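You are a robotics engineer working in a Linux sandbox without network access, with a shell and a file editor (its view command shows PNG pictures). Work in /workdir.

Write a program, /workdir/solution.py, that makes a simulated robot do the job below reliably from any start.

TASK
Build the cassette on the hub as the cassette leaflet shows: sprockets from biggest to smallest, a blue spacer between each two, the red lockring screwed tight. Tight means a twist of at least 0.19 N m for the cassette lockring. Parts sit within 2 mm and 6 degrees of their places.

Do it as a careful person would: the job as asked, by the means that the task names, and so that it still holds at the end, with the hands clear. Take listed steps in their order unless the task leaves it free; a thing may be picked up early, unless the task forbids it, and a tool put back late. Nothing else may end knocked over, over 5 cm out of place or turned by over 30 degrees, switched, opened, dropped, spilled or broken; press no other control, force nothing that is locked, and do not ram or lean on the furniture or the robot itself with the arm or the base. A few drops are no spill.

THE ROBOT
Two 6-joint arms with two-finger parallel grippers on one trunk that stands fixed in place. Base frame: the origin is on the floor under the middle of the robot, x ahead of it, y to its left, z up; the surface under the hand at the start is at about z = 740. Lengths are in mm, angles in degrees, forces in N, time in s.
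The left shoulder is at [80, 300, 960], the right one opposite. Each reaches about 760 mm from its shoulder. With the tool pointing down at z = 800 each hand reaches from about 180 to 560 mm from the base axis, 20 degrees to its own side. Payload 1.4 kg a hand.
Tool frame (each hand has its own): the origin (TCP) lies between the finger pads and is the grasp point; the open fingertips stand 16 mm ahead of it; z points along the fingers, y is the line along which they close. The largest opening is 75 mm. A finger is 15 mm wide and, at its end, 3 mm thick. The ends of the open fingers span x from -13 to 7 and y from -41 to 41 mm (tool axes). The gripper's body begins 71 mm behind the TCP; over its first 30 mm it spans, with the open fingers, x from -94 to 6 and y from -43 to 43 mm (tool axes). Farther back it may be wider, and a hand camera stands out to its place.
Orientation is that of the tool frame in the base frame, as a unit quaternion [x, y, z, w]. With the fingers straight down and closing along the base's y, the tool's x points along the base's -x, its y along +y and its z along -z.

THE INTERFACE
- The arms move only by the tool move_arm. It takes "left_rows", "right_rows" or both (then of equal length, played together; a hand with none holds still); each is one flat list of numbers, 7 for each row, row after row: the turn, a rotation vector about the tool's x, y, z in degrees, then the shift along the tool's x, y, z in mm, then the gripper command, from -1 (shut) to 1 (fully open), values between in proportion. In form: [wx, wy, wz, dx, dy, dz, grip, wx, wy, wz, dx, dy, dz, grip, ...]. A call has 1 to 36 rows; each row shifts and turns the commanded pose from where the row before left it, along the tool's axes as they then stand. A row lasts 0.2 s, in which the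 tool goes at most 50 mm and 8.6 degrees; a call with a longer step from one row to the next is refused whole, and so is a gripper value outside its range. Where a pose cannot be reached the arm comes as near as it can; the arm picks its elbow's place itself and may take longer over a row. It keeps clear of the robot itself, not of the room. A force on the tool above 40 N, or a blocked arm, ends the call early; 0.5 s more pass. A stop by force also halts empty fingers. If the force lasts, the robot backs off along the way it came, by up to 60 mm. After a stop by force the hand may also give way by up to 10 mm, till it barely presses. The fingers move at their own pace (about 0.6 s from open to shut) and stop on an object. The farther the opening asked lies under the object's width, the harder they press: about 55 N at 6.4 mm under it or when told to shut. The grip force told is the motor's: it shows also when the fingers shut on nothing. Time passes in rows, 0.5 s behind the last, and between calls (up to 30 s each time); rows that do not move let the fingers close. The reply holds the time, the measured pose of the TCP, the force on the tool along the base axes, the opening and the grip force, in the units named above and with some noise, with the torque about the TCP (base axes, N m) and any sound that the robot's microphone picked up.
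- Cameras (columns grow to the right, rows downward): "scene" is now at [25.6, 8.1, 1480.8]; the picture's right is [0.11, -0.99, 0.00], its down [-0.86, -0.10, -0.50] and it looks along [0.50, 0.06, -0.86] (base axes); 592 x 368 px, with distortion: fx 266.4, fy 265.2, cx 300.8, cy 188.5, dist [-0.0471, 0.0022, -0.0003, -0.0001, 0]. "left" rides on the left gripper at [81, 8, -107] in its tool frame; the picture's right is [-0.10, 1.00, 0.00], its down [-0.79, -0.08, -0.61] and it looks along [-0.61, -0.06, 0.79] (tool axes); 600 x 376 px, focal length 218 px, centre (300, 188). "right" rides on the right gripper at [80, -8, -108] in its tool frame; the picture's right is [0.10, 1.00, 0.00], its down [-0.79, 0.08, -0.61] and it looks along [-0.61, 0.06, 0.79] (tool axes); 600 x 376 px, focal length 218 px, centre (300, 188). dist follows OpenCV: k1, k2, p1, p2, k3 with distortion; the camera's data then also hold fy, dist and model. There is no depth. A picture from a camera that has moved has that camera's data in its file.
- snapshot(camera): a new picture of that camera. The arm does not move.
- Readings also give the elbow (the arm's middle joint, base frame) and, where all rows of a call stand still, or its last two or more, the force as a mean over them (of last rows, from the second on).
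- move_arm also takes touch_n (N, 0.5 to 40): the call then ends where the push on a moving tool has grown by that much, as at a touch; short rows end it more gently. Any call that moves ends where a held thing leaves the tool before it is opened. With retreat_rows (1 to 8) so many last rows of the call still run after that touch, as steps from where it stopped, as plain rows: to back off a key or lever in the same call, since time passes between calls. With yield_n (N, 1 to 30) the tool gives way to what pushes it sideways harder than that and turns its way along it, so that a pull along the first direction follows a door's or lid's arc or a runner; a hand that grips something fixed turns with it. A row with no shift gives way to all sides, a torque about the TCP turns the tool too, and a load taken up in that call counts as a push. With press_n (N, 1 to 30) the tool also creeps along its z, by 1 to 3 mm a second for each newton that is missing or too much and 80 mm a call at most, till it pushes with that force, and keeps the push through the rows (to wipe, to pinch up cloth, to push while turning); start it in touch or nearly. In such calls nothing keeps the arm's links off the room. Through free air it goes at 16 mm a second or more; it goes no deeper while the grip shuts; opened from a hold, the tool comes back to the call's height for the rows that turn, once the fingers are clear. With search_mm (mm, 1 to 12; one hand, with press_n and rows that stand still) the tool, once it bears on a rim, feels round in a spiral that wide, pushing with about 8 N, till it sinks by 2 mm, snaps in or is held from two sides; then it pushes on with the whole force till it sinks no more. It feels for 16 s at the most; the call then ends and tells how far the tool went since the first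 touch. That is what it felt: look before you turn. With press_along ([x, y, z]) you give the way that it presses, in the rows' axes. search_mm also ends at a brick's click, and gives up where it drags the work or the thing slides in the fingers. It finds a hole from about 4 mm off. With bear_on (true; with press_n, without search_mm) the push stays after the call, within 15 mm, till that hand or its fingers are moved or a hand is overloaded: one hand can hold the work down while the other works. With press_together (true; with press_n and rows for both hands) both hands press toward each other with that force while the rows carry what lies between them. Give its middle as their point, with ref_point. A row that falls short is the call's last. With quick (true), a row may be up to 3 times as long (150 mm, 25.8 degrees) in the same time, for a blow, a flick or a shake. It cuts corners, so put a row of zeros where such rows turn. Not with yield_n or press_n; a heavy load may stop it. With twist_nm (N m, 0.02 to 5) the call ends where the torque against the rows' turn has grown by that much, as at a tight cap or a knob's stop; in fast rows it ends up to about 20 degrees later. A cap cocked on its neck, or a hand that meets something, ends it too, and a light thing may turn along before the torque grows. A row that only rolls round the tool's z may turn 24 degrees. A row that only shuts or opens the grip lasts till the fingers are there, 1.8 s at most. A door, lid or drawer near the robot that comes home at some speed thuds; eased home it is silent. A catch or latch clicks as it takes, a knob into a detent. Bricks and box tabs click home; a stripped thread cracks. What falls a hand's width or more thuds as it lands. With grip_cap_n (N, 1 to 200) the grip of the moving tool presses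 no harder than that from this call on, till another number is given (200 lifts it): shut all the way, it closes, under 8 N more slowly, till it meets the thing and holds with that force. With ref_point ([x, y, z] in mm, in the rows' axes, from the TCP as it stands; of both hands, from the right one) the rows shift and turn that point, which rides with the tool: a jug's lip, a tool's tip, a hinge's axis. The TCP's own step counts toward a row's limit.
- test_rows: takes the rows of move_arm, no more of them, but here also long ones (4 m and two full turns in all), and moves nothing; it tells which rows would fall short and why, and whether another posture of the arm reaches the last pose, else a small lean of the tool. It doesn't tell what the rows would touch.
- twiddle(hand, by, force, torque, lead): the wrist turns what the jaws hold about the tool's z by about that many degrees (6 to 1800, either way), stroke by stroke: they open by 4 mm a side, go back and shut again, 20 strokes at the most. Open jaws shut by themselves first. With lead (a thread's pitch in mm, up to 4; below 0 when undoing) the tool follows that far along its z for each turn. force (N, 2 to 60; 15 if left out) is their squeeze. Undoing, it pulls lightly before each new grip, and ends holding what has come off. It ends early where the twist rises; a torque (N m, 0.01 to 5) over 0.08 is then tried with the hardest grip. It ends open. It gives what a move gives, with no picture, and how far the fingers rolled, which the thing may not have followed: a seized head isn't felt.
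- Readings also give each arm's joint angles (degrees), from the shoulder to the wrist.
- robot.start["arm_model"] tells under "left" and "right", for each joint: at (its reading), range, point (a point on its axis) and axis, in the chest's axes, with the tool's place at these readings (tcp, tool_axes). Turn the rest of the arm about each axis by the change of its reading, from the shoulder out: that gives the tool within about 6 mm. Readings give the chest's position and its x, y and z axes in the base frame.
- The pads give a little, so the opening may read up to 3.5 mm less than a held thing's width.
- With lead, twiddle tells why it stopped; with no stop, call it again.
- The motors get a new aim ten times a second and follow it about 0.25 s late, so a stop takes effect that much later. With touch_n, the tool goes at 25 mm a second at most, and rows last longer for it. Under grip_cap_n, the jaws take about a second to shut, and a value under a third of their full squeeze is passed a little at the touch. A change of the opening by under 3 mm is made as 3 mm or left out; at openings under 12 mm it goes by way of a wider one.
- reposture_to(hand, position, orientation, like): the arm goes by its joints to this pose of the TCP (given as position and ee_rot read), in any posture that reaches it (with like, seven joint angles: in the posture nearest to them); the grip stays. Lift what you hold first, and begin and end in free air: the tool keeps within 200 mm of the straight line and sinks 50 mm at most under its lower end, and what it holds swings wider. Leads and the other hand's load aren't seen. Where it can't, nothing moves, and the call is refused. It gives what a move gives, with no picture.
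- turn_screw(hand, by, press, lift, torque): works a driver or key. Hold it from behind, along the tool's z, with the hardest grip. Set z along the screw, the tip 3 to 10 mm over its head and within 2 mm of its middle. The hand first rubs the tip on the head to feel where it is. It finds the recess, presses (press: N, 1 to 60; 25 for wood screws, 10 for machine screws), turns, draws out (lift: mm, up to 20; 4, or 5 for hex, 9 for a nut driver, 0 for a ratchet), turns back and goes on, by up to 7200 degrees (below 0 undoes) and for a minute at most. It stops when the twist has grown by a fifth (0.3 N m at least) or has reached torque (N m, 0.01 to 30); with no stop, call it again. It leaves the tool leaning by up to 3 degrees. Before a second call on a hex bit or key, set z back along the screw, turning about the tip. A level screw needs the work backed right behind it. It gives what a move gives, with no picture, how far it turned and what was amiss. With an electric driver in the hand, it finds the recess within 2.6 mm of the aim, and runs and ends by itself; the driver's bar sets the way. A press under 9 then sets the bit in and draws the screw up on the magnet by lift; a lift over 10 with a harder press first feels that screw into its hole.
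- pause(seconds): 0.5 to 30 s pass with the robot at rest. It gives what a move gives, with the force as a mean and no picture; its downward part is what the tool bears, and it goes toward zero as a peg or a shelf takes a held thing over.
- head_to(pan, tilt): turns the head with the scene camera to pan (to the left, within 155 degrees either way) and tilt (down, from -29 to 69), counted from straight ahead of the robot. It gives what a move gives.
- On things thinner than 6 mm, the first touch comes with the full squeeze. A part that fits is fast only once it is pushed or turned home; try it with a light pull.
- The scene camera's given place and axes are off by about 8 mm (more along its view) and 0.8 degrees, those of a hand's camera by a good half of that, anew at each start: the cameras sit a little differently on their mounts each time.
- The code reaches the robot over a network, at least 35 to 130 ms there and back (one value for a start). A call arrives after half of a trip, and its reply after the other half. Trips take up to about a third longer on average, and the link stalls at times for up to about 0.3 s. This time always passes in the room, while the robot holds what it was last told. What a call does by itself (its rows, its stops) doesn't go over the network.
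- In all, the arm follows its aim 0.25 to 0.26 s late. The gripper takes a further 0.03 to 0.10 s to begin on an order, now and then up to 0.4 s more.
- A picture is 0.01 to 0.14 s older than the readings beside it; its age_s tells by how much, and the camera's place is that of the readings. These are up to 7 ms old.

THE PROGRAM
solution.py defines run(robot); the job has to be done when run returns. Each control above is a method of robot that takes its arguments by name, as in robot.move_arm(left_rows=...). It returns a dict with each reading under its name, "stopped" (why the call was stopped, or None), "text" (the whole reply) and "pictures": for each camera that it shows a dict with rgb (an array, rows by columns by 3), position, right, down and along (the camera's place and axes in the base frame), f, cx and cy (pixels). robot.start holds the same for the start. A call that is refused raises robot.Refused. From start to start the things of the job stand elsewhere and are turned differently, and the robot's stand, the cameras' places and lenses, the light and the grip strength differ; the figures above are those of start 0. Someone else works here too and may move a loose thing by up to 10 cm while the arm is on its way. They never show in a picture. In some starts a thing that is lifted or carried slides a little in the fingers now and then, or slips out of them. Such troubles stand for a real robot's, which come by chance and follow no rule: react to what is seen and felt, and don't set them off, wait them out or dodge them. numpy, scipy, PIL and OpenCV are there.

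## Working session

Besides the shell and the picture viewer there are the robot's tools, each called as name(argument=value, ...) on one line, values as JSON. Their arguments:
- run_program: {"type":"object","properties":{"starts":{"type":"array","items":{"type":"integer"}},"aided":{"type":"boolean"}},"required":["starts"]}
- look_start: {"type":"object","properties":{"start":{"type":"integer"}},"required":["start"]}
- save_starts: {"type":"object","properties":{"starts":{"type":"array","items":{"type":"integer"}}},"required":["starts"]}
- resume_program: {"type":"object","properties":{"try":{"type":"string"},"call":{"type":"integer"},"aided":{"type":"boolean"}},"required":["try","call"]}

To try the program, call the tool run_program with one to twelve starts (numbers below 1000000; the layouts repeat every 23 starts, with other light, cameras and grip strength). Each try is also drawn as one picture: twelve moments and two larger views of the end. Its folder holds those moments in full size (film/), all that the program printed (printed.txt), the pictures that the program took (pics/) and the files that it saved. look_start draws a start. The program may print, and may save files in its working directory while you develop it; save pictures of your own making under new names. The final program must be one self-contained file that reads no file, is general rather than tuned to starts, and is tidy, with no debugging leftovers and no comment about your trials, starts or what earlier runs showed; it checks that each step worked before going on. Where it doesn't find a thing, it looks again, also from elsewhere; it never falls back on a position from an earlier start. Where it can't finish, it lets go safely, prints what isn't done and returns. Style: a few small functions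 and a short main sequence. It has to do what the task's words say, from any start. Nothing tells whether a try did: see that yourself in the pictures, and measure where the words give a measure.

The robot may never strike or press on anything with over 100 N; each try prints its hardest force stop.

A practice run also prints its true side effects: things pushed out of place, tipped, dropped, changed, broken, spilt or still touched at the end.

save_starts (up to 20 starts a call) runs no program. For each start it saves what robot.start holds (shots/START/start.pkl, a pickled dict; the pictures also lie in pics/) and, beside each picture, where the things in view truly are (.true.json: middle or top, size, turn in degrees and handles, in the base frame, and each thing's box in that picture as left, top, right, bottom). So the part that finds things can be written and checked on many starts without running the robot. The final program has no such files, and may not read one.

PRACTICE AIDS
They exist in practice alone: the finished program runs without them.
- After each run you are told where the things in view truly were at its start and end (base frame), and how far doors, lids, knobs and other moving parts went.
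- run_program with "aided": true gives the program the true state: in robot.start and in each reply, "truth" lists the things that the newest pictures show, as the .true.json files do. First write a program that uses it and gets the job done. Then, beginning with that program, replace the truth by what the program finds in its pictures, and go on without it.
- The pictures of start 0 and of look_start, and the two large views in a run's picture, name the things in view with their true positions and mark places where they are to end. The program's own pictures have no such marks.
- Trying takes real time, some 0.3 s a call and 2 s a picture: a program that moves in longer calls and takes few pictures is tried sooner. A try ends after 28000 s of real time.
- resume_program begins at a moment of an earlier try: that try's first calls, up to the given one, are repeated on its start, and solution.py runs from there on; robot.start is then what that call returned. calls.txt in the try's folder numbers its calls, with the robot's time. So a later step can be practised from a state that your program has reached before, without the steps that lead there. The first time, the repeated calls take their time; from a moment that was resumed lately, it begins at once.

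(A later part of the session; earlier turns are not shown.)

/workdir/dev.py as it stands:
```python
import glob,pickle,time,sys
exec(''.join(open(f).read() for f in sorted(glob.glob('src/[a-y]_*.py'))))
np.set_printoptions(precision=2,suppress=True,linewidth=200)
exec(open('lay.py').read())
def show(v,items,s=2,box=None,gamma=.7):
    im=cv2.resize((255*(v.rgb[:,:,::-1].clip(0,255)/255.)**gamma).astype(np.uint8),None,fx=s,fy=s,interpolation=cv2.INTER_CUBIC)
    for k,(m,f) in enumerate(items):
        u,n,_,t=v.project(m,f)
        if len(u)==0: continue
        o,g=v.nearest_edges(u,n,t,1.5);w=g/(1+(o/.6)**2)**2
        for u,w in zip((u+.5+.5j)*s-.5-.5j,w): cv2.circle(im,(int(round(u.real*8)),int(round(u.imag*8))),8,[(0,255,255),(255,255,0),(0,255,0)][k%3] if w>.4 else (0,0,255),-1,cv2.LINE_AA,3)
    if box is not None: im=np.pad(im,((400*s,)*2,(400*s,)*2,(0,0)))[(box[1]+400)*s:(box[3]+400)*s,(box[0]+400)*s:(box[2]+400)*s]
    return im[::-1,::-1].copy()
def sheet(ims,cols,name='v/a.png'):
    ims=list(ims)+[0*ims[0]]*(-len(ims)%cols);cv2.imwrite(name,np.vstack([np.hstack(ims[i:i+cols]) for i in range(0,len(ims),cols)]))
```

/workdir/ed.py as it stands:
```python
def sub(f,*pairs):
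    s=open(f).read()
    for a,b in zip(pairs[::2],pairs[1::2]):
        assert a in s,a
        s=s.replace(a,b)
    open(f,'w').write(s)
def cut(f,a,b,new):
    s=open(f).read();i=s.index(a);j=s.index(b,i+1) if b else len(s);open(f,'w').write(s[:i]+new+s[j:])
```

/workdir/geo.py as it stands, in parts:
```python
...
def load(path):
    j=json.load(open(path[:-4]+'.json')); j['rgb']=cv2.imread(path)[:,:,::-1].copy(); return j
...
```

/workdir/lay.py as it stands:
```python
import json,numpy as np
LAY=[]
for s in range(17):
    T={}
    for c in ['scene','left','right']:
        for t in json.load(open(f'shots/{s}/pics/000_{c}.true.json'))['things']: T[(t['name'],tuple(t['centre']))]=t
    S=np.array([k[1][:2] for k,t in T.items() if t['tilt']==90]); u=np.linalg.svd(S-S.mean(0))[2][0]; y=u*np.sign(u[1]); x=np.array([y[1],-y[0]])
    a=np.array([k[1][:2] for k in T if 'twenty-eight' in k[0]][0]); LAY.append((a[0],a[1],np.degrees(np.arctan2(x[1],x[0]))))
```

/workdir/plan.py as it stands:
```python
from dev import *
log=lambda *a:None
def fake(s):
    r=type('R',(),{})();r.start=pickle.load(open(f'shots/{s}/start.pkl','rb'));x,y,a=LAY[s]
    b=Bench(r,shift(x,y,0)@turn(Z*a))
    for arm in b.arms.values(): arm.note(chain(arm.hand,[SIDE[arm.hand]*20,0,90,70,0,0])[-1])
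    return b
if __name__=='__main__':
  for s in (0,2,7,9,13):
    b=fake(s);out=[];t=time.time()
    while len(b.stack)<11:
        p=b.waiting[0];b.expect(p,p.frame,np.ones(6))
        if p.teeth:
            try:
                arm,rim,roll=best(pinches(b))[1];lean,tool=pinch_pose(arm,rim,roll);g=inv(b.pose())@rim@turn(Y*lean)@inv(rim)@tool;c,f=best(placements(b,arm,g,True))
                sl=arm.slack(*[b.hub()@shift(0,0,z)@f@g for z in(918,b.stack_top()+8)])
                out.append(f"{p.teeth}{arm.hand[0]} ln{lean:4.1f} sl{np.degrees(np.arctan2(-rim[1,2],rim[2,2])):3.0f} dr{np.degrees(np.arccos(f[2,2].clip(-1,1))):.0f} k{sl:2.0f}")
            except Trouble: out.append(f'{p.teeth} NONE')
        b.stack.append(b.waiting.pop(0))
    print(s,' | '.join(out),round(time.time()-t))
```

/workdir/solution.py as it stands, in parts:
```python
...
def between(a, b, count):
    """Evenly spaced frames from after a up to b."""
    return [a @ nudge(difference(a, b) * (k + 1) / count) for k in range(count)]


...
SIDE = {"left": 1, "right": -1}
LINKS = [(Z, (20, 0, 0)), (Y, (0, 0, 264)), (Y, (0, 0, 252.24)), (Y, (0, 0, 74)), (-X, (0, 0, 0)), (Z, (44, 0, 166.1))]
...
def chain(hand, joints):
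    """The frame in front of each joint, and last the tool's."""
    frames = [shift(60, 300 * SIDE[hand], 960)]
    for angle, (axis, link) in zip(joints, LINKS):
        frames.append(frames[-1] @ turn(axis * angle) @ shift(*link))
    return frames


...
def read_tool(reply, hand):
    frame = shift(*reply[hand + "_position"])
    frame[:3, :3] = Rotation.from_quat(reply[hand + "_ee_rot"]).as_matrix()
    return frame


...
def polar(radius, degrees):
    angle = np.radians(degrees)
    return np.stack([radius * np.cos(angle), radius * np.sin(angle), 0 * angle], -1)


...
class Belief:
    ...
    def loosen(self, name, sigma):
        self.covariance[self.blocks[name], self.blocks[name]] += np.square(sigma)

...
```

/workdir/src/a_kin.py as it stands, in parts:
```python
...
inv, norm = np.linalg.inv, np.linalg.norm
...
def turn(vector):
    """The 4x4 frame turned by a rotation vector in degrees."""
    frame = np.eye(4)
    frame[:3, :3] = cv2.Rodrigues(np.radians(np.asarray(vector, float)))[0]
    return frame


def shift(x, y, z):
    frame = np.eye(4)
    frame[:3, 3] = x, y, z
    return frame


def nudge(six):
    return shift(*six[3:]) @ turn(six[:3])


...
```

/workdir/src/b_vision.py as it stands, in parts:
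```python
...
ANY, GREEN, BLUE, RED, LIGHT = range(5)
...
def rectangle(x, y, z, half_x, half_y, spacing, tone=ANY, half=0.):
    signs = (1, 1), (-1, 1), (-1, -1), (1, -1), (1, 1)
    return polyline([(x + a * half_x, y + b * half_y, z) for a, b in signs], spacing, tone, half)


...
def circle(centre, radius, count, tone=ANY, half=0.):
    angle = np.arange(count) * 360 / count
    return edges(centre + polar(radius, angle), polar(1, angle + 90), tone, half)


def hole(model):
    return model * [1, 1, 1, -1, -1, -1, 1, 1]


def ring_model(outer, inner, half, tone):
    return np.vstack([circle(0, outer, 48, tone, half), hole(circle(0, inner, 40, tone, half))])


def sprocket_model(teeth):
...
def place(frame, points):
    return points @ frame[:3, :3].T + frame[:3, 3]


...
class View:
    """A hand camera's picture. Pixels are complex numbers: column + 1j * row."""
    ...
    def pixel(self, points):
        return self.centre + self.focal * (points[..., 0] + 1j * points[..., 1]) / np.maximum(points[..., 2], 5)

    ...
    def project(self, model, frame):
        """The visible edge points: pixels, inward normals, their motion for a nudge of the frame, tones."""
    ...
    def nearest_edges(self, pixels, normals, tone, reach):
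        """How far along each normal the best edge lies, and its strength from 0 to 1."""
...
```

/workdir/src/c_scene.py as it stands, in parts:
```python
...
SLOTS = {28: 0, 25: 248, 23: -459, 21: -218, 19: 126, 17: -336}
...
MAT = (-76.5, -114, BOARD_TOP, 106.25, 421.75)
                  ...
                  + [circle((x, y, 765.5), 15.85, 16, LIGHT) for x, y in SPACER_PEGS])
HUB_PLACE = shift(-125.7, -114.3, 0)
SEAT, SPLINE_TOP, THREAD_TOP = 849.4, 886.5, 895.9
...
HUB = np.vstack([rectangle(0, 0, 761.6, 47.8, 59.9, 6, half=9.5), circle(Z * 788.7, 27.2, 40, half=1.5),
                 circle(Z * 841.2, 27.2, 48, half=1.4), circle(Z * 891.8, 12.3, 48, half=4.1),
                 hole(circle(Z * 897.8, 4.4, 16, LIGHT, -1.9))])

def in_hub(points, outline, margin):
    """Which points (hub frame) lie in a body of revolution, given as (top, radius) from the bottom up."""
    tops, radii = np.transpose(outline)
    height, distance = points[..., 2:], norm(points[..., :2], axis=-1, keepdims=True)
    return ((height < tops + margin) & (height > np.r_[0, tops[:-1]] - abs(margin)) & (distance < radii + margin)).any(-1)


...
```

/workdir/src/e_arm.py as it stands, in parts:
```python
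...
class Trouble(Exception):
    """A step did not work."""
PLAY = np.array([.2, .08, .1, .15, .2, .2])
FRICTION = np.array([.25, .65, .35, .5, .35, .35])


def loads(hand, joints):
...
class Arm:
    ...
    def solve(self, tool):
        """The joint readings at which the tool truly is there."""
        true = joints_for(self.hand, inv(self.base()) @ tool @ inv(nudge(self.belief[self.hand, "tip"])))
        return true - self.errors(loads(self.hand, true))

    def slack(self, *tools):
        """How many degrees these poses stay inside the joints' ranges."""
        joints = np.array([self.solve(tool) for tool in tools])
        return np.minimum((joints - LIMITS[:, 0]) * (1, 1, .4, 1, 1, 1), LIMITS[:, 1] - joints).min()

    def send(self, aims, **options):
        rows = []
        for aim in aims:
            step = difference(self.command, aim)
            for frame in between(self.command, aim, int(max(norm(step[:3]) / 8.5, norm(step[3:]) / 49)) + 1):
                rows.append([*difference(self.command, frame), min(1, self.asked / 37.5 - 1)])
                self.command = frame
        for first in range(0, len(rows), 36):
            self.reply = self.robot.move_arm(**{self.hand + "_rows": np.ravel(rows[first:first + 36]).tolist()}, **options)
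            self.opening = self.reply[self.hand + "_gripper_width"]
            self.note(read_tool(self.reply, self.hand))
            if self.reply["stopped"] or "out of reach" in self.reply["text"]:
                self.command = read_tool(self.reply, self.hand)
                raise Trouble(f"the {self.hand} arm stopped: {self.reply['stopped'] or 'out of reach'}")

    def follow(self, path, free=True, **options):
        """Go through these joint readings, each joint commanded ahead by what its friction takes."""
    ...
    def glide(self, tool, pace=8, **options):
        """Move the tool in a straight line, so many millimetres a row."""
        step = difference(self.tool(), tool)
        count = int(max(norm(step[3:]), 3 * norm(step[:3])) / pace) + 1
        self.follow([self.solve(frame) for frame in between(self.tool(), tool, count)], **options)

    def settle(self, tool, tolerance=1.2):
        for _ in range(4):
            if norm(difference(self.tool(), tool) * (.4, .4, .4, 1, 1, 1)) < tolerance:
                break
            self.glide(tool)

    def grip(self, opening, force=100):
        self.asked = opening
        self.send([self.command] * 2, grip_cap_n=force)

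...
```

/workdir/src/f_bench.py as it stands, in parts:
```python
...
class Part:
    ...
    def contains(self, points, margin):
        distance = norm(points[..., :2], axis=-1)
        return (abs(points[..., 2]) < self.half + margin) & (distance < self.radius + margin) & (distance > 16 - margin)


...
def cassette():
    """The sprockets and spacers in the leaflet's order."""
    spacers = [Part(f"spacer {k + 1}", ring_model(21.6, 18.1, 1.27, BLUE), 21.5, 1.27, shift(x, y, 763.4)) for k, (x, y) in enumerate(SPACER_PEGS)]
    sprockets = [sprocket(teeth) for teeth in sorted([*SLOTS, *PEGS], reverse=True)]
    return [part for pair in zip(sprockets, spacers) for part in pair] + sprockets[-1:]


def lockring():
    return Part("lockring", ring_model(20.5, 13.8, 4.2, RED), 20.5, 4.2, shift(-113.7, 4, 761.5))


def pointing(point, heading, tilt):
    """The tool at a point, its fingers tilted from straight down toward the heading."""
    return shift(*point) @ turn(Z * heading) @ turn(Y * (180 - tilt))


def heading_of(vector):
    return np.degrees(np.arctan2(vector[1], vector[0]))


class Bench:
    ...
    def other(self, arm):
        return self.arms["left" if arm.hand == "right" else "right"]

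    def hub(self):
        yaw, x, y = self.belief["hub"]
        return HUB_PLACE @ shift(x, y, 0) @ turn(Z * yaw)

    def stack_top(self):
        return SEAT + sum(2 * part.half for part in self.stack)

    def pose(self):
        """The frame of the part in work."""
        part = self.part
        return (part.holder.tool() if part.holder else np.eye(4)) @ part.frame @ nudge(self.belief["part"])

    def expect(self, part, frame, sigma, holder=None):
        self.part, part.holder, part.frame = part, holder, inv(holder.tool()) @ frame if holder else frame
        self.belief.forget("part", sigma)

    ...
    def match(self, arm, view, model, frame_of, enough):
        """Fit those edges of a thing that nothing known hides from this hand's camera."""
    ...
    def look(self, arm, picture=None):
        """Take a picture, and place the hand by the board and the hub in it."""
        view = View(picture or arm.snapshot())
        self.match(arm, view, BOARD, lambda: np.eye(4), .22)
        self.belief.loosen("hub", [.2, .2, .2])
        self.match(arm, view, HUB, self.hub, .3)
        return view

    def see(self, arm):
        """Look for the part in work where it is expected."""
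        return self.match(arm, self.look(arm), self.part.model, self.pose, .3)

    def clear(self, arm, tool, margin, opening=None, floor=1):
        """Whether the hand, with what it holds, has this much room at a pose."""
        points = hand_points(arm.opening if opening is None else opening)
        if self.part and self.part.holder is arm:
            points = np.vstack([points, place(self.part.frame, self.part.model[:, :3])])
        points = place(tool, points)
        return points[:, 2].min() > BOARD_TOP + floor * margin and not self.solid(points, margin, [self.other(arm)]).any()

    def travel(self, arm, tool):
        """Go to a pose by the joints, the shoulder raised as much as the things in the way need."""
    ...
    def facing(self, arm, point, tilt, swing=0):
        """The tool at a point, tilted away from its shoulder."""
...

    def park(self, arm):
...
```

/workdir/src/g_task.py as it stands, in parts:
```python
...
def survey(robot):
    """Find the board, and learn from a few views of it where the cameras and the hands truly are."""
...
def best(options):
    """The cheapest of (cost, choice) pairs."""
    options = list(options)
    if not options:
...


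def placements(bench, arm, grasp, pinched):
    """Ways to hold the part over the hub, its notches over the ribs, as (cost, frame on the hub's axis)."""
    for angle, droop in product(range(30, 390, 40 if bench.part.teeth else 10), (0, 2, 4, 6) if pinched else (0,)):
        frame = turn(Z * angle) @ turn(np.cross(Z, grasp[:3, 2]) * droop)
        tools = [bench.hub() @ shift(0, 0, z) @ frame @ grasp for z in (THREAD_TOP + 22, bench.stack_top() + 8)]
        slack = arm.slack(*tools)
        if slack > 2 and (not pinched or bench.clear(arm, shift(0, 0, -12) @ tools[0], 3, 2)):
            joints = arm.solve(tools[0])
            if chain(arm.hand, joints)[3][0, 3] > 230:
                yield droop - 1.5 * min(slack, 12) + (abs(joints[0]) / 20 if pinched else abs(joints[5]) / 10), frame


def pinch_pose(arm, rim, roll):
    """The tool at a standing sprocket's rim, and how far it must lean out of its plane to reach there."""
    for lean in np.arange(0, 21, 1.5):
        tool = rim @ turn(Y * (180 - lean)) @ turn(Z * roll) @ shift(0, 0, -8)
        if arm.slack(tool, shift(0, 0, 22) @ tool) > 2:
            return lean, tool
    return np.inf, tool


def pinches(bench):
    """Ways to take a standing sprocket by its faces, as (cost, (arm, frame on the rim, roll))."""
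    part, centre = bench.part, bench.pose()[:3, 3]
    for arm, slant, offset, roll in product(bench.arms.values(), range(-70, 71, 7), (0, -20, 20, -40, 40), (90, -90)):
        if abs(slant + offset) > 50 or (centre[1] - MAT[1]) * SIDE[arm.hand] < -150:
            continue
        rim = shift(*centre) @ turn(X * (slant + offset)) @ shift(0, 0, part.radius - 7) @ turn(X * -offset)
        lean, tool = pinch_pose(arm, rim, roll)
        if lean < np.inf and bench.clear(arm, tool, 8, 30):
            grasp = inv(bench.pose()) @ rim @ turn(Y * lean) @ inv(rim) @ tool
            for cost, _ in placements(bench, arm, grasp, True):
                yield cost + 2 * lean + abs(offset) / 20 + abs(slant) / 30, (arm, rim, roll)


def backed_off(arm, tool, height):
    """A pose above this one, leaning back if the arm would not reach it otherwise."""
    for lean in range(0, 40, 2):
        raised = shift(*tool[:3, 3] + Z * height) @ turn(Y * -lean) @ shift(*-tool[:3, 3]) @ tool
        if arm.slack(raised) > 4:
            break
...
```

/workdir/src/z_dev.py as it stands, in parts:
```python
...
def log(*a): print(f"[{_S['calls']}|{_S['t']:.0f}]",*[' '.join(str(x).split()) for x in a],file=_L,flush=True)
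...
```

```bash
cd /workdir && cat > ba.py <<'E'
from dev import *
import re
from scipy.spatial import cKDTree
p0=dict(jx=47.8,jy=59.9,jt=771.1,jb=752.1,f1r=27.2,f1z=788.7,f1h=1.5,f2r=27.2,f2z=841.2,f2h=1.4,tr=12.3,tt=895.9,tb=887.7,ar=4.4,at=899.7,so=21.6,si=18.1,seat=849.4,ko=21,ki=13.8,kh=4.2,kz=761.5,sz=763.4,grow=0)
N=list(p0)
def hubm(p): return np.vstack([rectangle(0,0,(p.jt+p.jb)/2,47.8,59.9,6,half=(p.jt-p.jb)/2)*[p.jx/47.8,p.jy/59.9,1,1,1,1,1,1],circle(Z*p.f1z,p.f1r,40,half=p.f1h),circle(Z*p.f2z,p.f2r,48,half=p.f2h),circle(Z*(p.tt+p.tb)/2,p.tr,48,half=(p.tt-p.tb)/2),hole(circle(Z*(p.at+p.tt)/2,p.ar,16,LIGHT,(p.tt-p.at)/2))])
def moved(m,F): return np.c_[place(F,m[:,:3]),m[:,3:6]@F[:3,:3].T,m[:,6:]]
D=[]
for d in sys.argv[1:]:
    I=pickle.load(open(d+'/fits.pkl','rb'));L=open(d+'/log.txt').read().split('\n');k=0;h=0;name='';seen=set();q=[]
    for i,l in enumerate(L):
        if '== take' in l: h+=(0 if not name else 1.8 if 'tooth' in name else 2.55);name=l
        m=re.match(r'\[(\d+)\|\d+\] part (0\.\d+) nudge .*(ONHUB|at) ',l)
        if m and 'inhand' not in l and 'standing' not in name+m[3]*0 or (m and m[3]=='ONHUB' and 'inhand' not in l):
            n=int(m[1]);it=[x for x in I if x[0]==n]
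            if len(it)<3 or ((name,m[3]) in seen and 'lock' not in name): continue
            seen.add((name,m[3]));P=inv(it[1][3])@it[-1][3]
            if m[3]=='ONHUB' and norm(P[:2,2])>.07: continue
            D.append(dict(d=d,n=n,name=name,h=h,on=m[3]=='ONHUB',it=it,P=P))
for e in D:
    v=View(dict(rgb=cv2.imread(f"{e['d']}/p{e['n']:04d}.png")[:,:,::-1],f=217.6,cx=300,cy=188));v.fields={1.5:v.fields[1.5]};e['v']=v;e['F']=e['it'][0][3];H=inv(e['F'])@e['it'][1][3];Q=inv(e['F'])@e['it'][-1][3]
    e['x']=np.array([H[0,3],H[1,3],heading_of(H[:3,0]),heading_of(e['P'][:3,0]),e['P'][2,3]-2,Q[0,3],Q[1,3]])
    e['hv']=cKDTree(e['it'][1][1][:,:3]).query(HUB[:,:3])[0]<1 if len(e['it'][1][1]) and e['it'][1][5] else np.zeros(len(HUB),bool)
    nm=e['name'];e['m0']=lockring().model if 'lock' in nm else cassette()[1].model if 'spacer' in nm else sprocket_model(int(re.search(r'(\d+)-tooth',nm)[1]))
    e['pv']=cKDTree(e['it'][-1][1][:,:3]).query(e['m0'][:,:3])[0]<.7
def model(e,g,x):
    p=type('P',(),dict(zip(N,g)));H=shift(x[0],x[1],0)@turn(Z*x[2]);nm=e['name']
    if 'lock' in nm: m=ring_model(p.ko,p.ki,p.kh,RED);z=x[4];z0=p.kz
    elif 'spacer' in nm: m=ring_model(p.so,p.si,1.27,BLUE);z=p.seat+e['h']+1.27;z0=p.sz
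    else: m=e['m0'].copy();m[:,:3]+=np.cross(m[:,3:6],Z)*p.grow;z=p.seat+e['h']+.9;z0=763
    P=H@shift(0,0,z) if e['on'] else shift(x[5],x[6],z0)
    L=[np.float64(e['it'][0][1]),moved(hubm(p),H)[e['hv']],moved(m,P@turn(Z*x[3]))[e['pv']]];return np.vstack(L)
g=np.array(list(p0.values()),float)
for it in range(6):
    HH=np.eye(len(g))*.3;b=np.zeros(len(g));keep=[]
    for e in D:
        v,F,x=e['v'],e['F'],e['x'];m=model(e,g,x);sn=place(F,m[:,:3]);u=v.pixel(sn);s=(sn[:,2]>40)&(abs(u.real-300)<275)&(abs(u.imag-188)<160)
        u,n,mo,t=v.project(m[s],F);o,w=v.nearest_edges(u,n,t,2);W=w/(1+(o/.7)**2)**2
        J=lambda mm:(((v.project(mm[s],F)[0]-u)*n.conj()).real*100).clip(-9,9)
        A=np.stack([J(model(e,g+.01*k,x)) for k in np.eye(len(g))],1);B=np.c_[(mo*n.conj()).real.T,np.stack([J(model(e,g,x+.01*k)) for k in np.eye(len(x))],1)]
        Vi=inv(B.T@(B*W[:,None])+.05*np.eye(B.shape[1]));U=A.T@(B*W[:,None]);vv=B.T@(W*o);HH+=A.T@(A*W[:,None])-U@Vi@U.T;b+=A.T@(W*o)-U@Vi@vv;keep.append((Vi,U,vv))
    dg=np.linalg.solve(HH,b);g+=dg
    for e,(Vi,U,vv) in zip(D,keep): d=Vi@(vv-U.T@dg);e['F']=e['F']@nudge(d[:6]);e['x']+=d[6:]
print(len(D),{k:(round(float(v),2),round(float(s),2)) for k,v,s in zip(N,g,.3*np.sqrt(np.diag(inv(HH))))})
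print([(e['d'][-2:],e['n'],*e['x'][:2].round(1).tolist(),*([round(float(e['x'][4]),1)] if 'lock' in e['name'] else [])) for e in D if e['on']])
E
time python3 ba.py runs/013_start{0,4,7,13}
```

```text
27 {'jx': (47.47, 0.04), 'jy': (59.06, 0.06), 'jt': (770.98, 0.09), 'jb': (753.35, 0.18), 'f1r': (26.82, 0.03), 'f1z': (789.11, 0.09), 'f1h': (1.61, 0.04), 'f2r': (26.76, 0.03), 'f2z': (841.12, 0.05), 'f2h': (1.3, 0.04), 'tr': (12.03, 0.03), 'tt': (894.83, 0.06), 'tb': (886.21, 0.08), 'ar': (4.71, 0.03), 'at': (898.32, 0.08), 'so': (21.8, 0.03), 'si': (18.25, 0.03), 'seat': (849.4, 0.07), 'ko': (21.14, 0.03), 'ki': (13.8, 0.03), 'kh': (4.62, 0.02), 'kz': (760.59, 0.18), 'sz': (762.77, 0.14), 'grow': (-0.07, 0.01)}
[('t0', 53, -126.2, -114.9), ('t0', 72, -126.3, -114.8), ('t0', 104, -126.4, -114.7), ('t0', 126, -125.8, -114.5), ('t0', 159, -126.2, -113.2), ('t0', 192, -126.6, -115.0), ('t0', 226, -126.4, -113.2), ('t0', 252, -125.6, -114.9), ('t4', 38, -125.9, -115.4, 895.3), ('t4', 48, -126.0, -115.5, 894.7), ('t4', 58, -125.9, -115.4, 894.3), ('t4', 71, -126.0, -115.7, 894.0), ('t4', 81, -126.2, -115.6, 893.5), ('t4', 91, -126.1, -115.6, 893.1), ('t4', 104, -126.1, -115.8, 892.8), ('t4', 113, -126.2, -115.6, 892.3), ('t4', 122, -126.2, -115.6, 892.0), ('t7', 47, -126.2, -114.6), ('t7', 96, -126.0, -114.5), ('13', 53, -126.6, -114.8), ('13', 79, -126.1, -115.3)]
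real	0m6.168s
user	0m6.036s
sys	0m0.324s
```

```bash
cd /workdir
python3 - <<'E'
from ed import *
cut('src/c_scene.py','HUB_PLACE =','def in_hub','''HUB_PLACE = shift(-126.1, -114.7, 0)
SEAT, SPLINE_TOP, THREAD_TOP = 849.4, 886.2, 894.9
HUB_OUTLINE = [(771, 47), (787, 12), (790, 27), (840, 12), (842.5, 27), (SEAT, 20.5), (SPLINE_TOP, 16.8), (THREAD_TOP, 12.1), (899, 4.6)]
HUB = np.vstack([rectangle(0, 0, 762.2, 47.5, 59.1, 6, half=8.8), circle(Z * 789.1, 26.8, 40, half=1.6),
                 circle(Z * 841.1, 26.8, 48, half=1.3), circle(Z * 890.5, 12.05, 48, half=4.3),
                 hole(circle(Z * 896.6, 4.7, 16, LIGHT, -1.75))])


''')
sub('src/f_bench.py','ring_model(21.6, 18.1, 1.27, BLUE), 21.5, 1.27, shift(x, y, 763.4)','ring_model(21.8, 18.25, 1.275, BLUE), 21.7, 1.275, shift(x, y, 763)',
'ring_model(20.5, 13.8, 4.2, RED), 20.5, 4.2, shift(-113.7, 4, 761.5)','ring_model(21.1, 13.8, 4.6, RED), 21.1, 4.5, shift(-113.7, 4, 760.8)',
'''        return (part.holder.tool() if part.holder else np.eye(4)) @ part.frame @ nudge(self.belief["part"])''',
'''        error = nudge(self.belief["part"])
        return part.holder.tool() @ error @ part.frame if part.holder else part.frame @ error''',
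'[.2, .2, .2])','[.3, .4, .4])','(distance > 16 - margin)','(distance > (13 if self.half > 2 else 16) - margin)')
sub('src/e_arm.py','''FRICTION = np.array([.25, .65, .35, .5, .35, .35])
''','''FRICTION = np.array([.25, .65, .35, .5, .35, .35])
STIFFNESS = np.array([1400, 1400, 1400, 175, 175, 175])
''','''    def slack(self, *tools):''','''    def bearing(self, tool, force):
        """The joints to ask for so that the tool, held at this pose, pushes upward with a force."""
        joints = self.solve(tool)
        frames = chain(self.hand, joints)
        torques = [np.cross((frames[-1] - frame)[:3, 3], Z * force) @ frame[:3, :3] @ axis for frame, (axis, _) in zip(frames, LINKS)]
        return joints + torques / STIFFNESS

    def slack(self, *tools):''',
'''            if self.reply["stopped"] or "out of reach" in self.reply["text"]:
                self.command = read_tool(self.reply, self.hand)
''','''            if self.reply["stopped"] or "out of reach" in self.reply["text"]:
                self.command = read_tool(self.reply, self.hand)
                if "twist_nm" in options and "left the tool" not in self.reply["text"]:
                    return
''')
cut('src/g_task.py','def placements(',None,'''def placements(bench, arm, grasp, pinched):
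    """Ways to hold the part over the hub, its notches over the ribs, as (cost, frame on the hub's axis)."""
    for angle, droop in product(range(30, 390, 40 if bench.part.teeth else 10), (0, 2, 4) if pinched else (0,)):
        frame = turn(Z * angle) @ turn(np.cross(Z, grasp[:3, 2]) * droop)
        tools = [bench.hub() @ shift(0, 0, z) @ frame @ grasp for z in (THREAD_TOP + 22, bench.stack_top() + 3)]
        slack = arm.slack(*tools)
        if slack > 2 and (not pinched or bench.clear(arm, shift(0, 0, -12) @ tools[0], 3, 2)):
            joints = arm.solve(tools[0])
            if chain(arm.hand, joints)[3][0, 3] > 230:
                yield droop ** 2 / 2 - 1.5 * min(slack, 11) + (abs(joints[0]) / 20 if pinched else abs(joints[5]) / 10), frame


def pinch_pose(arm, rim, roll):
    """The tool at a standing sprocket's rim, and how far it must lean out of its plane to reach there."""
    for lean in np.arange(0, 21, 1.5):
        tool = rim @ turn(Y * (180 - lean)) @ turn(Z * roll) @ shift(0, 0, -8)
        if arm.slack(tool, shift(0, 0, 24) @ tool) > 1.5:
            return lean, tool
    return np.inf, tool


def pinches(bench):
    """Ways to take a standing sprocket by its faces, as (cost, (arm, frame on the rim, roll))."""
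    part, centre = bench.part, bench.pose()[:3, 3]
    for arm, slant, offset, roll in product(bench.arms.values(), range(-70, 71, 7), (0, -20, 20, -40, 40), (90, -90)):
        if abs(slant + offset) > 50 or (centre[1] - MAT[1]) * SIDE[arm.hand] < -150:
            continue
        rim = shift(*centre) @ turn(X * (slant + offset)) @ shift(0, 0, part.radius - 7) @ turn(X * -offset)
        lean, tool = pinch_pose(arm, rim, roll)
        if lean < np.inf and bench.clear(arm, tool, 8, 30):
            grasp = inv(bench.pose()) @ rim @ turn(Y * lean) @ inv(rim) @ tool
            for cost, _ in placements(bench, arm, grasp, True):
                yield cost + 2 * lean + abs(offset) / 20 + abs(slant + offset) / 8, (arm, rim, roll)


def backed_off(arm, tool, height):
    """A pose above this one, leaning back if the arm would not reach it otherwise."""
    for lean in range(40):
        raised = shift(*tool[:3, 3] + Z * height) @ turn(Y * -lean) @ shift(*-tool[:3, 3]) @ tool
        if arm.slack(raised) > 1.5:
            break
    return raised


SLIP = np.array([2.5, 7, 2.5, 2.5, .7, 2])


def take_standing(bench, part):
    bench.expect(part, part.frame, [2, 2, 4, .5, 2, 1])
    centre = part.frame[:3, 3]
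    arm = bench.arms["left" if centre[1] > MAT[1] else "right"]
    bench.travel(arm, pointing(centre + (-75, 0, 60), 0, 35))
    if not bench.see(arm):
        raise Trouble("it is not in its slot")
    arm, rim, roll = best(pinches(bench))[1]
    bench.park(bench.other(arm))
    arm.asked = 30
    bench.travel(arm, backed_off(arm, pinch_pose(arm, rim, roll)[1], 35))
    for height in 22, 0:
        bench.look(arm)
        lean, tool = pinch_pose(arm, rim, roll)
        arm.settle(backed_off(arm, tool, height), 2 + height / 15)
    arm.grip(0, 4)
    log('   after', (arm.tool() - tool)[:3, 3], 'lean', lean)
    held = inv(arm.tool()) @ bench.pose()
    square = np.degrees(np.cross(held[:3, 2], Y * np.sign(held[1, 2])))
    held = shift(0, 0, 8) @ turn(square) @ shift(0, 0, -8) @ held
    held[1, 3] = 0
    bench.expect(part, arm.tool() @ held, SLIP, arm)
    start, out = arm.tool()[2, 3], backed_off(arm, tool, 28)
    arm.follow([arm.bearing(frame, 1.5) for frame in between(arm.tool(), out, 7)], free=False)
    for pull in range(1, 7):
        log('   lifted', (arm.tool() - tool)[:3, 3], arm.opening, arm.reply[arm.hand + '_gripper_force'], arm.reply[arm.hand + '_contact_force'])
        if arm.tool()[2, 3] > start + 25 and arm.opening < 2.6:
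            break
        arm.follow([arm.bearing(out, 1.5 + pull) - 1.3 * pull * np.sin(phase) * np.eye(6)[3] for phase in np.linspace(-1, 3, 9)], free=False)
    else:
        raise Trouble("it sticks in its slot")
    arm.grip(0)
    arm.glide(backed_off(arm, tool, 55), free=False)


def straddle(heading, tilt, depth):
    """The tool with its fingers on both sides of a lying part, their tips this deep under its middle."""
    grasp = pointing((0, 0, 0), heading, tilt) @ shift(-2, 0, -12)
    return shift(0, 0, -depth - place(grasp, np.array([6, 0, 16]))[2]) @ grasp


def take_flat(bench, part, depth):
    bench.expect(part, part.frame, [.5, .5, 3, 2, 2, .3])
    centre = part.frame[:3, 3]
    arm = bench.arms["left" if centre[1] > MAT[1] else "right"]
    bench.park(bench.other(arm))
    options, opening = [], min(75, 2 * part.radius + 16)
    angles = np.arange(2 * part.teeth) * 180 / part.teeth + 90 if part.teeth else np.arange(0, 360, 15)
    for angle, tilt in product(angles[::2 - part.teeth % 2], range(10, 46, 5)):
        grasp = straddle(angle, tilt, depth)
        tool = bench.pose() @ grasp
        if arm.slack(tool, shift(0, 0, 30) @ tool) > 5:
            room = sum(all(bench.clear(arm, shift(0, 0, z) @ tool, margin, opening, 0) for z in (0, 25)) for margin in (2, 5, 10, 15))
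            options += [(cost + tilt / 2 + abs(arm.solve(tool)[5]) / 10 + 30 / (room + .1), grasp) for cost, _ in placements(bench, arm, grasp, False)]
    grasp = best(options)[1]
    arm.asked = opening
    bench.travel(arm, shift(0, 0, 25) @ bench.pose() @ grasp)
    for height, tolerance in (depth + 5, 2.5), (0, 1.2):
        if not bench.see(arm):
            raise Trouble("it is not on its peg")
        arm.settle(shift(0, 0, height) @ bench.pose() @ grasp, tolerance)
    pose = bench.pose()
    arm.grip(0)
    if abs(arm.opening - 2 * part.radius) > 8:
        raise Trouble("the fingers missed it")
    held = inv(arm.tool()) @ pose
    held[1, 3] = 0
    bench.expect(part, arm.tool() @ held, SLIP, arm)
    arm.glide(shift(0, 0, 30) @ arm.tool(), 4)


def see_held(bench, watcher):
    view = bench.look(watcher)
    for _ in range(3):
        if bench.match(watcher, view, bench.part.model, bench.pose, .3):
            return
        bench.belief.loosen("part", 1.5 * SLIP)
    raise Trouble("it is not in the fingers")


def on_hub(bench):
    return (inv(bench.hub()) @ bench.pose())[:3, 3]


def thread_on(bench, watcher, frame, rest, seat):
    """Lower the held part past the height where it would rest on the hub, feeling round for the way in."""
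    part, arm = bench.part, bench.part.holder
    at = lambda z, twist=0: bench.hub() @ shift(0, 0, z) @ turn(Z * twist) @ frame @ inv(bench.pose()) @ arm.tool()
    see_held(bench, watcher)
    arm.settle(at(max(THREAD_TOP + 6, rest + 6)), 1.5)
    see_held(bench, watcher)
    for attempt in range(7):
        arm.settle(at(rest + 4), 1)
        if attempt:
            see_held(bench, watcher)
            arm.settle(at(rest + 3), 1)
        path = [arm.solve(at(z)) for z in np.linspace(rest + 2, rest - 3, 4)]
        for t in np.linspace(0, 1, 22 if attempt else 14):
            size = (4.5 if attempt else 2.5) * np.sin(np.pi * t ** 1.5)
            tool = shift(*polar(size, (1080 if attempt else 720) * t)) @ at(rest - 3, size * np.sin(9 * t))
            path.append(arm.bearing(tool, -1.5 * t ** 3))
        arm.follow(path, free=False)
        bench.belief.loosen("part", SLIP / 3)
        see_held(bench, watcher)
        if on_hub(bench)[2] < max(rest - 2.5, (rest + seat) / 2):
            log('   force', arm.reply[arm.hand + '_gripper_force'], 'attempts', attempt + 1)
            return
    raise Trouble("it doesn't go onto the hub")


def put_on(bench):
    part = bench.part
    arm, pinched = part.holder, part.teeth in SLOTS
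    watcher = bench.other(arm) if pinched else arm
    grasp = inv(bench.pose()) @ arm.tool()
    frame = best(placements(bench, arm, grasp, pinched))[1]
    bench.travel(arm, bench.hub() @ shift(0, 0, THREAD_TOP + 22) @ frame @ grasp)
    if pinched:
        poses = (bench.facing(watcher, place(bench.hub(), Z * 955), tilt, SIDE[watcher.hand] * -20) @ shift(40, 0, -15) for tilt in range(10, 50, 5))
        bench.travel(watcher, next(pose for pose in poses if watcher.slack(pose) > 3))
    seat = bench.stack_top() + part.half
    thread_on(bench, watcher, frame, SPLINE_TOP + part.half, seat)
    down = shift(0, 0, seat + (5.5 if bench.stack else 2) - arm.tool()[2, 3] if pinched else min(0, seat + 5 - on_hub(bench)[2])) @ arm.tool()
    for push in range(4):
        if arm.tool()[2, 3] > down[2, 3] + 1.5:
            arm.follow([arm.bearing(tool, -.5 * push) for tool in between(arm.tool(), down, 3 if push else 7)], free=False)
            log('   down', (arm.tool() - down)[:3, 3])
    arm.glide(arm.tool(), free=False)
    arm.grip(min(75, arm.opening + (4 if pinched else 12)))
    bench.expect(part, bench.hub() @ shift(0, 0, seat) @ turn(Z * heading_of(frame[:3, 0])), [3, 3, 3, .5, .5, 4])
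    if pinched:
        arm.glide(arm.tool() @ shift(0, 0, -42), 5, free=False)
    arm.glide(shift(0, 0, 20 if pinched else 925 - arm.tool()[2, 3]) @ arm.tool(), free=False)
    for wait in range(3):
        if bench.see(watcher) and abs(on_hub(bench)[2] - seat) < 2.5:
            break
        arm.robot.pause(seconds=5)
        bench.belief.loosen("part", [3, 3, 1, .3, .3, 4])
    else:
        raise Trouble("it has not slid down to its place")
    bench.waiting.remove(part)
    bench.stack.append(part)
    if pinched:
        bench.park(watcher)


def screw_on(bench):
    part = bench.part
    arm = part.holder
    grasp = inv(bench.pose()) @ arm.tool()
    frame = best(placements(bench, arm, grasp, False))[1]
    bench.travel(arm, bench.hub() @ shift(0, 0, THREAD_TOP + 25) @ frame @ grasp)
    thread_on(bench, arm, frame, THREAD_TOP + part.half, THREAD_TOP)
    z = on_hub(bench)[2]
    ahead = heading_of(bench.hub()[:3, 3] - arm.shoulder[:3, 3])
    angle_now = lambda: (heading_of(arm.tool()[:3, 2]) - ahead + 180) % 360 - 180
    at = lambda angle, lift=0: shift(*bench.hub()[:2, 3], z + lift) @ straddle(ahead + angle, 26, min(5, z - SPLINE_TOP - 1.2))
    stops = 0
    for stroke in range(22):
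        arm.glide(arm.tool(), free=False)
        arm.grip(54)
        bench.expect(part, bench.hub() @ shift(0, 0, z), [1, 1, 1, .3, .3, 1.5])
        angles = [angle for angle in range(80, -81, -8) if arm.slack(at(angle, 3)) > 2]
        arm.follow([arm.solve(at(angle, 3)) for angle in np.linspace(angle_now(), angles[0], len(angles))])
        bench.see(arm)
        z = on_hub(bench)[2]
        arm.settle(at(angles[0]))
        arm.grip(0, 30)
        arm.follow([arm.bearing(at(angle), -.5) for angle in angles], free=False, twist_nm=.3)
        log('   turn', angles[0], angles[-1], 'now %.1f' % angle_now(), arm.reply[arm.hand + '_ft_torque'], arm.reply[arm.hand + '_contact_force'])
        stops += bool(arm.reply["stopped"])
        if stops > 1:
            bench.belief.loosen("hub", [5, 2, 2])
            bench.see(arm)
            arm.grip(54)
            arm.glide(at(angle_now(), 20))
            return


def step(bench):
    part = bench.waiting[0]
    if part.teeth in SLOTS:
        take_standing(bench, part)
    else:
        take_flat(bench, part, 5.5 if len(bench.waiting) > 4 else 3.7)
    put_on(bench)


def main(bench):
    while bench.waiting:
        step(bench)
    take_flat(bench, lockring(), 5)
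    screw_on(bench)


def run(robot):
    main(survey(robot))
''')
sub('plan.py','(0,2,7,9,13)','(2,7,13)')
E
python3 plan.py; sh mk.sh; echo "_MODES={4:'ring',7:'stand',6:'flat'}" >> solution.py
```

```text
2 28r ln 0.0 sl 56 dr0 k 9 | 25l ln12.0 sl 28 dr0 k13 | 23r ln 0.0 sl 21 dr2 k12 | 21r ln 0.0 sl 21 dr2 k12 | 19l ln 9.0 sl-49 dr0 k13 | 17r ln 0.0 sl 21 dr2 k13 18
7 28l ln 0.0 sl-42 dr0 k12 | 25l ln 3.0 sl-42 dr0 k17 | 23r ln10.5 sl-42 dr4 k13 | 21r ln13.5 sl 35 dr0 k12 | 19l ln 0.0 sl-42 dr0 k18 | 17r ln13.5 sl -0 dr2 k11 19
13 28l ln 0.0 sl-14 dr4 k12 | 25l ln 0.0 sl-14 dr4 k13 | 23r ln 4.5 sl 14 dr0 k13 | 21r ln 0.0 sl 56 dr0 k16 | 19l ln 0.0 sl-49 dr2 k10 | 17r ln 0.0 sl 56 dr0 k17 19
```

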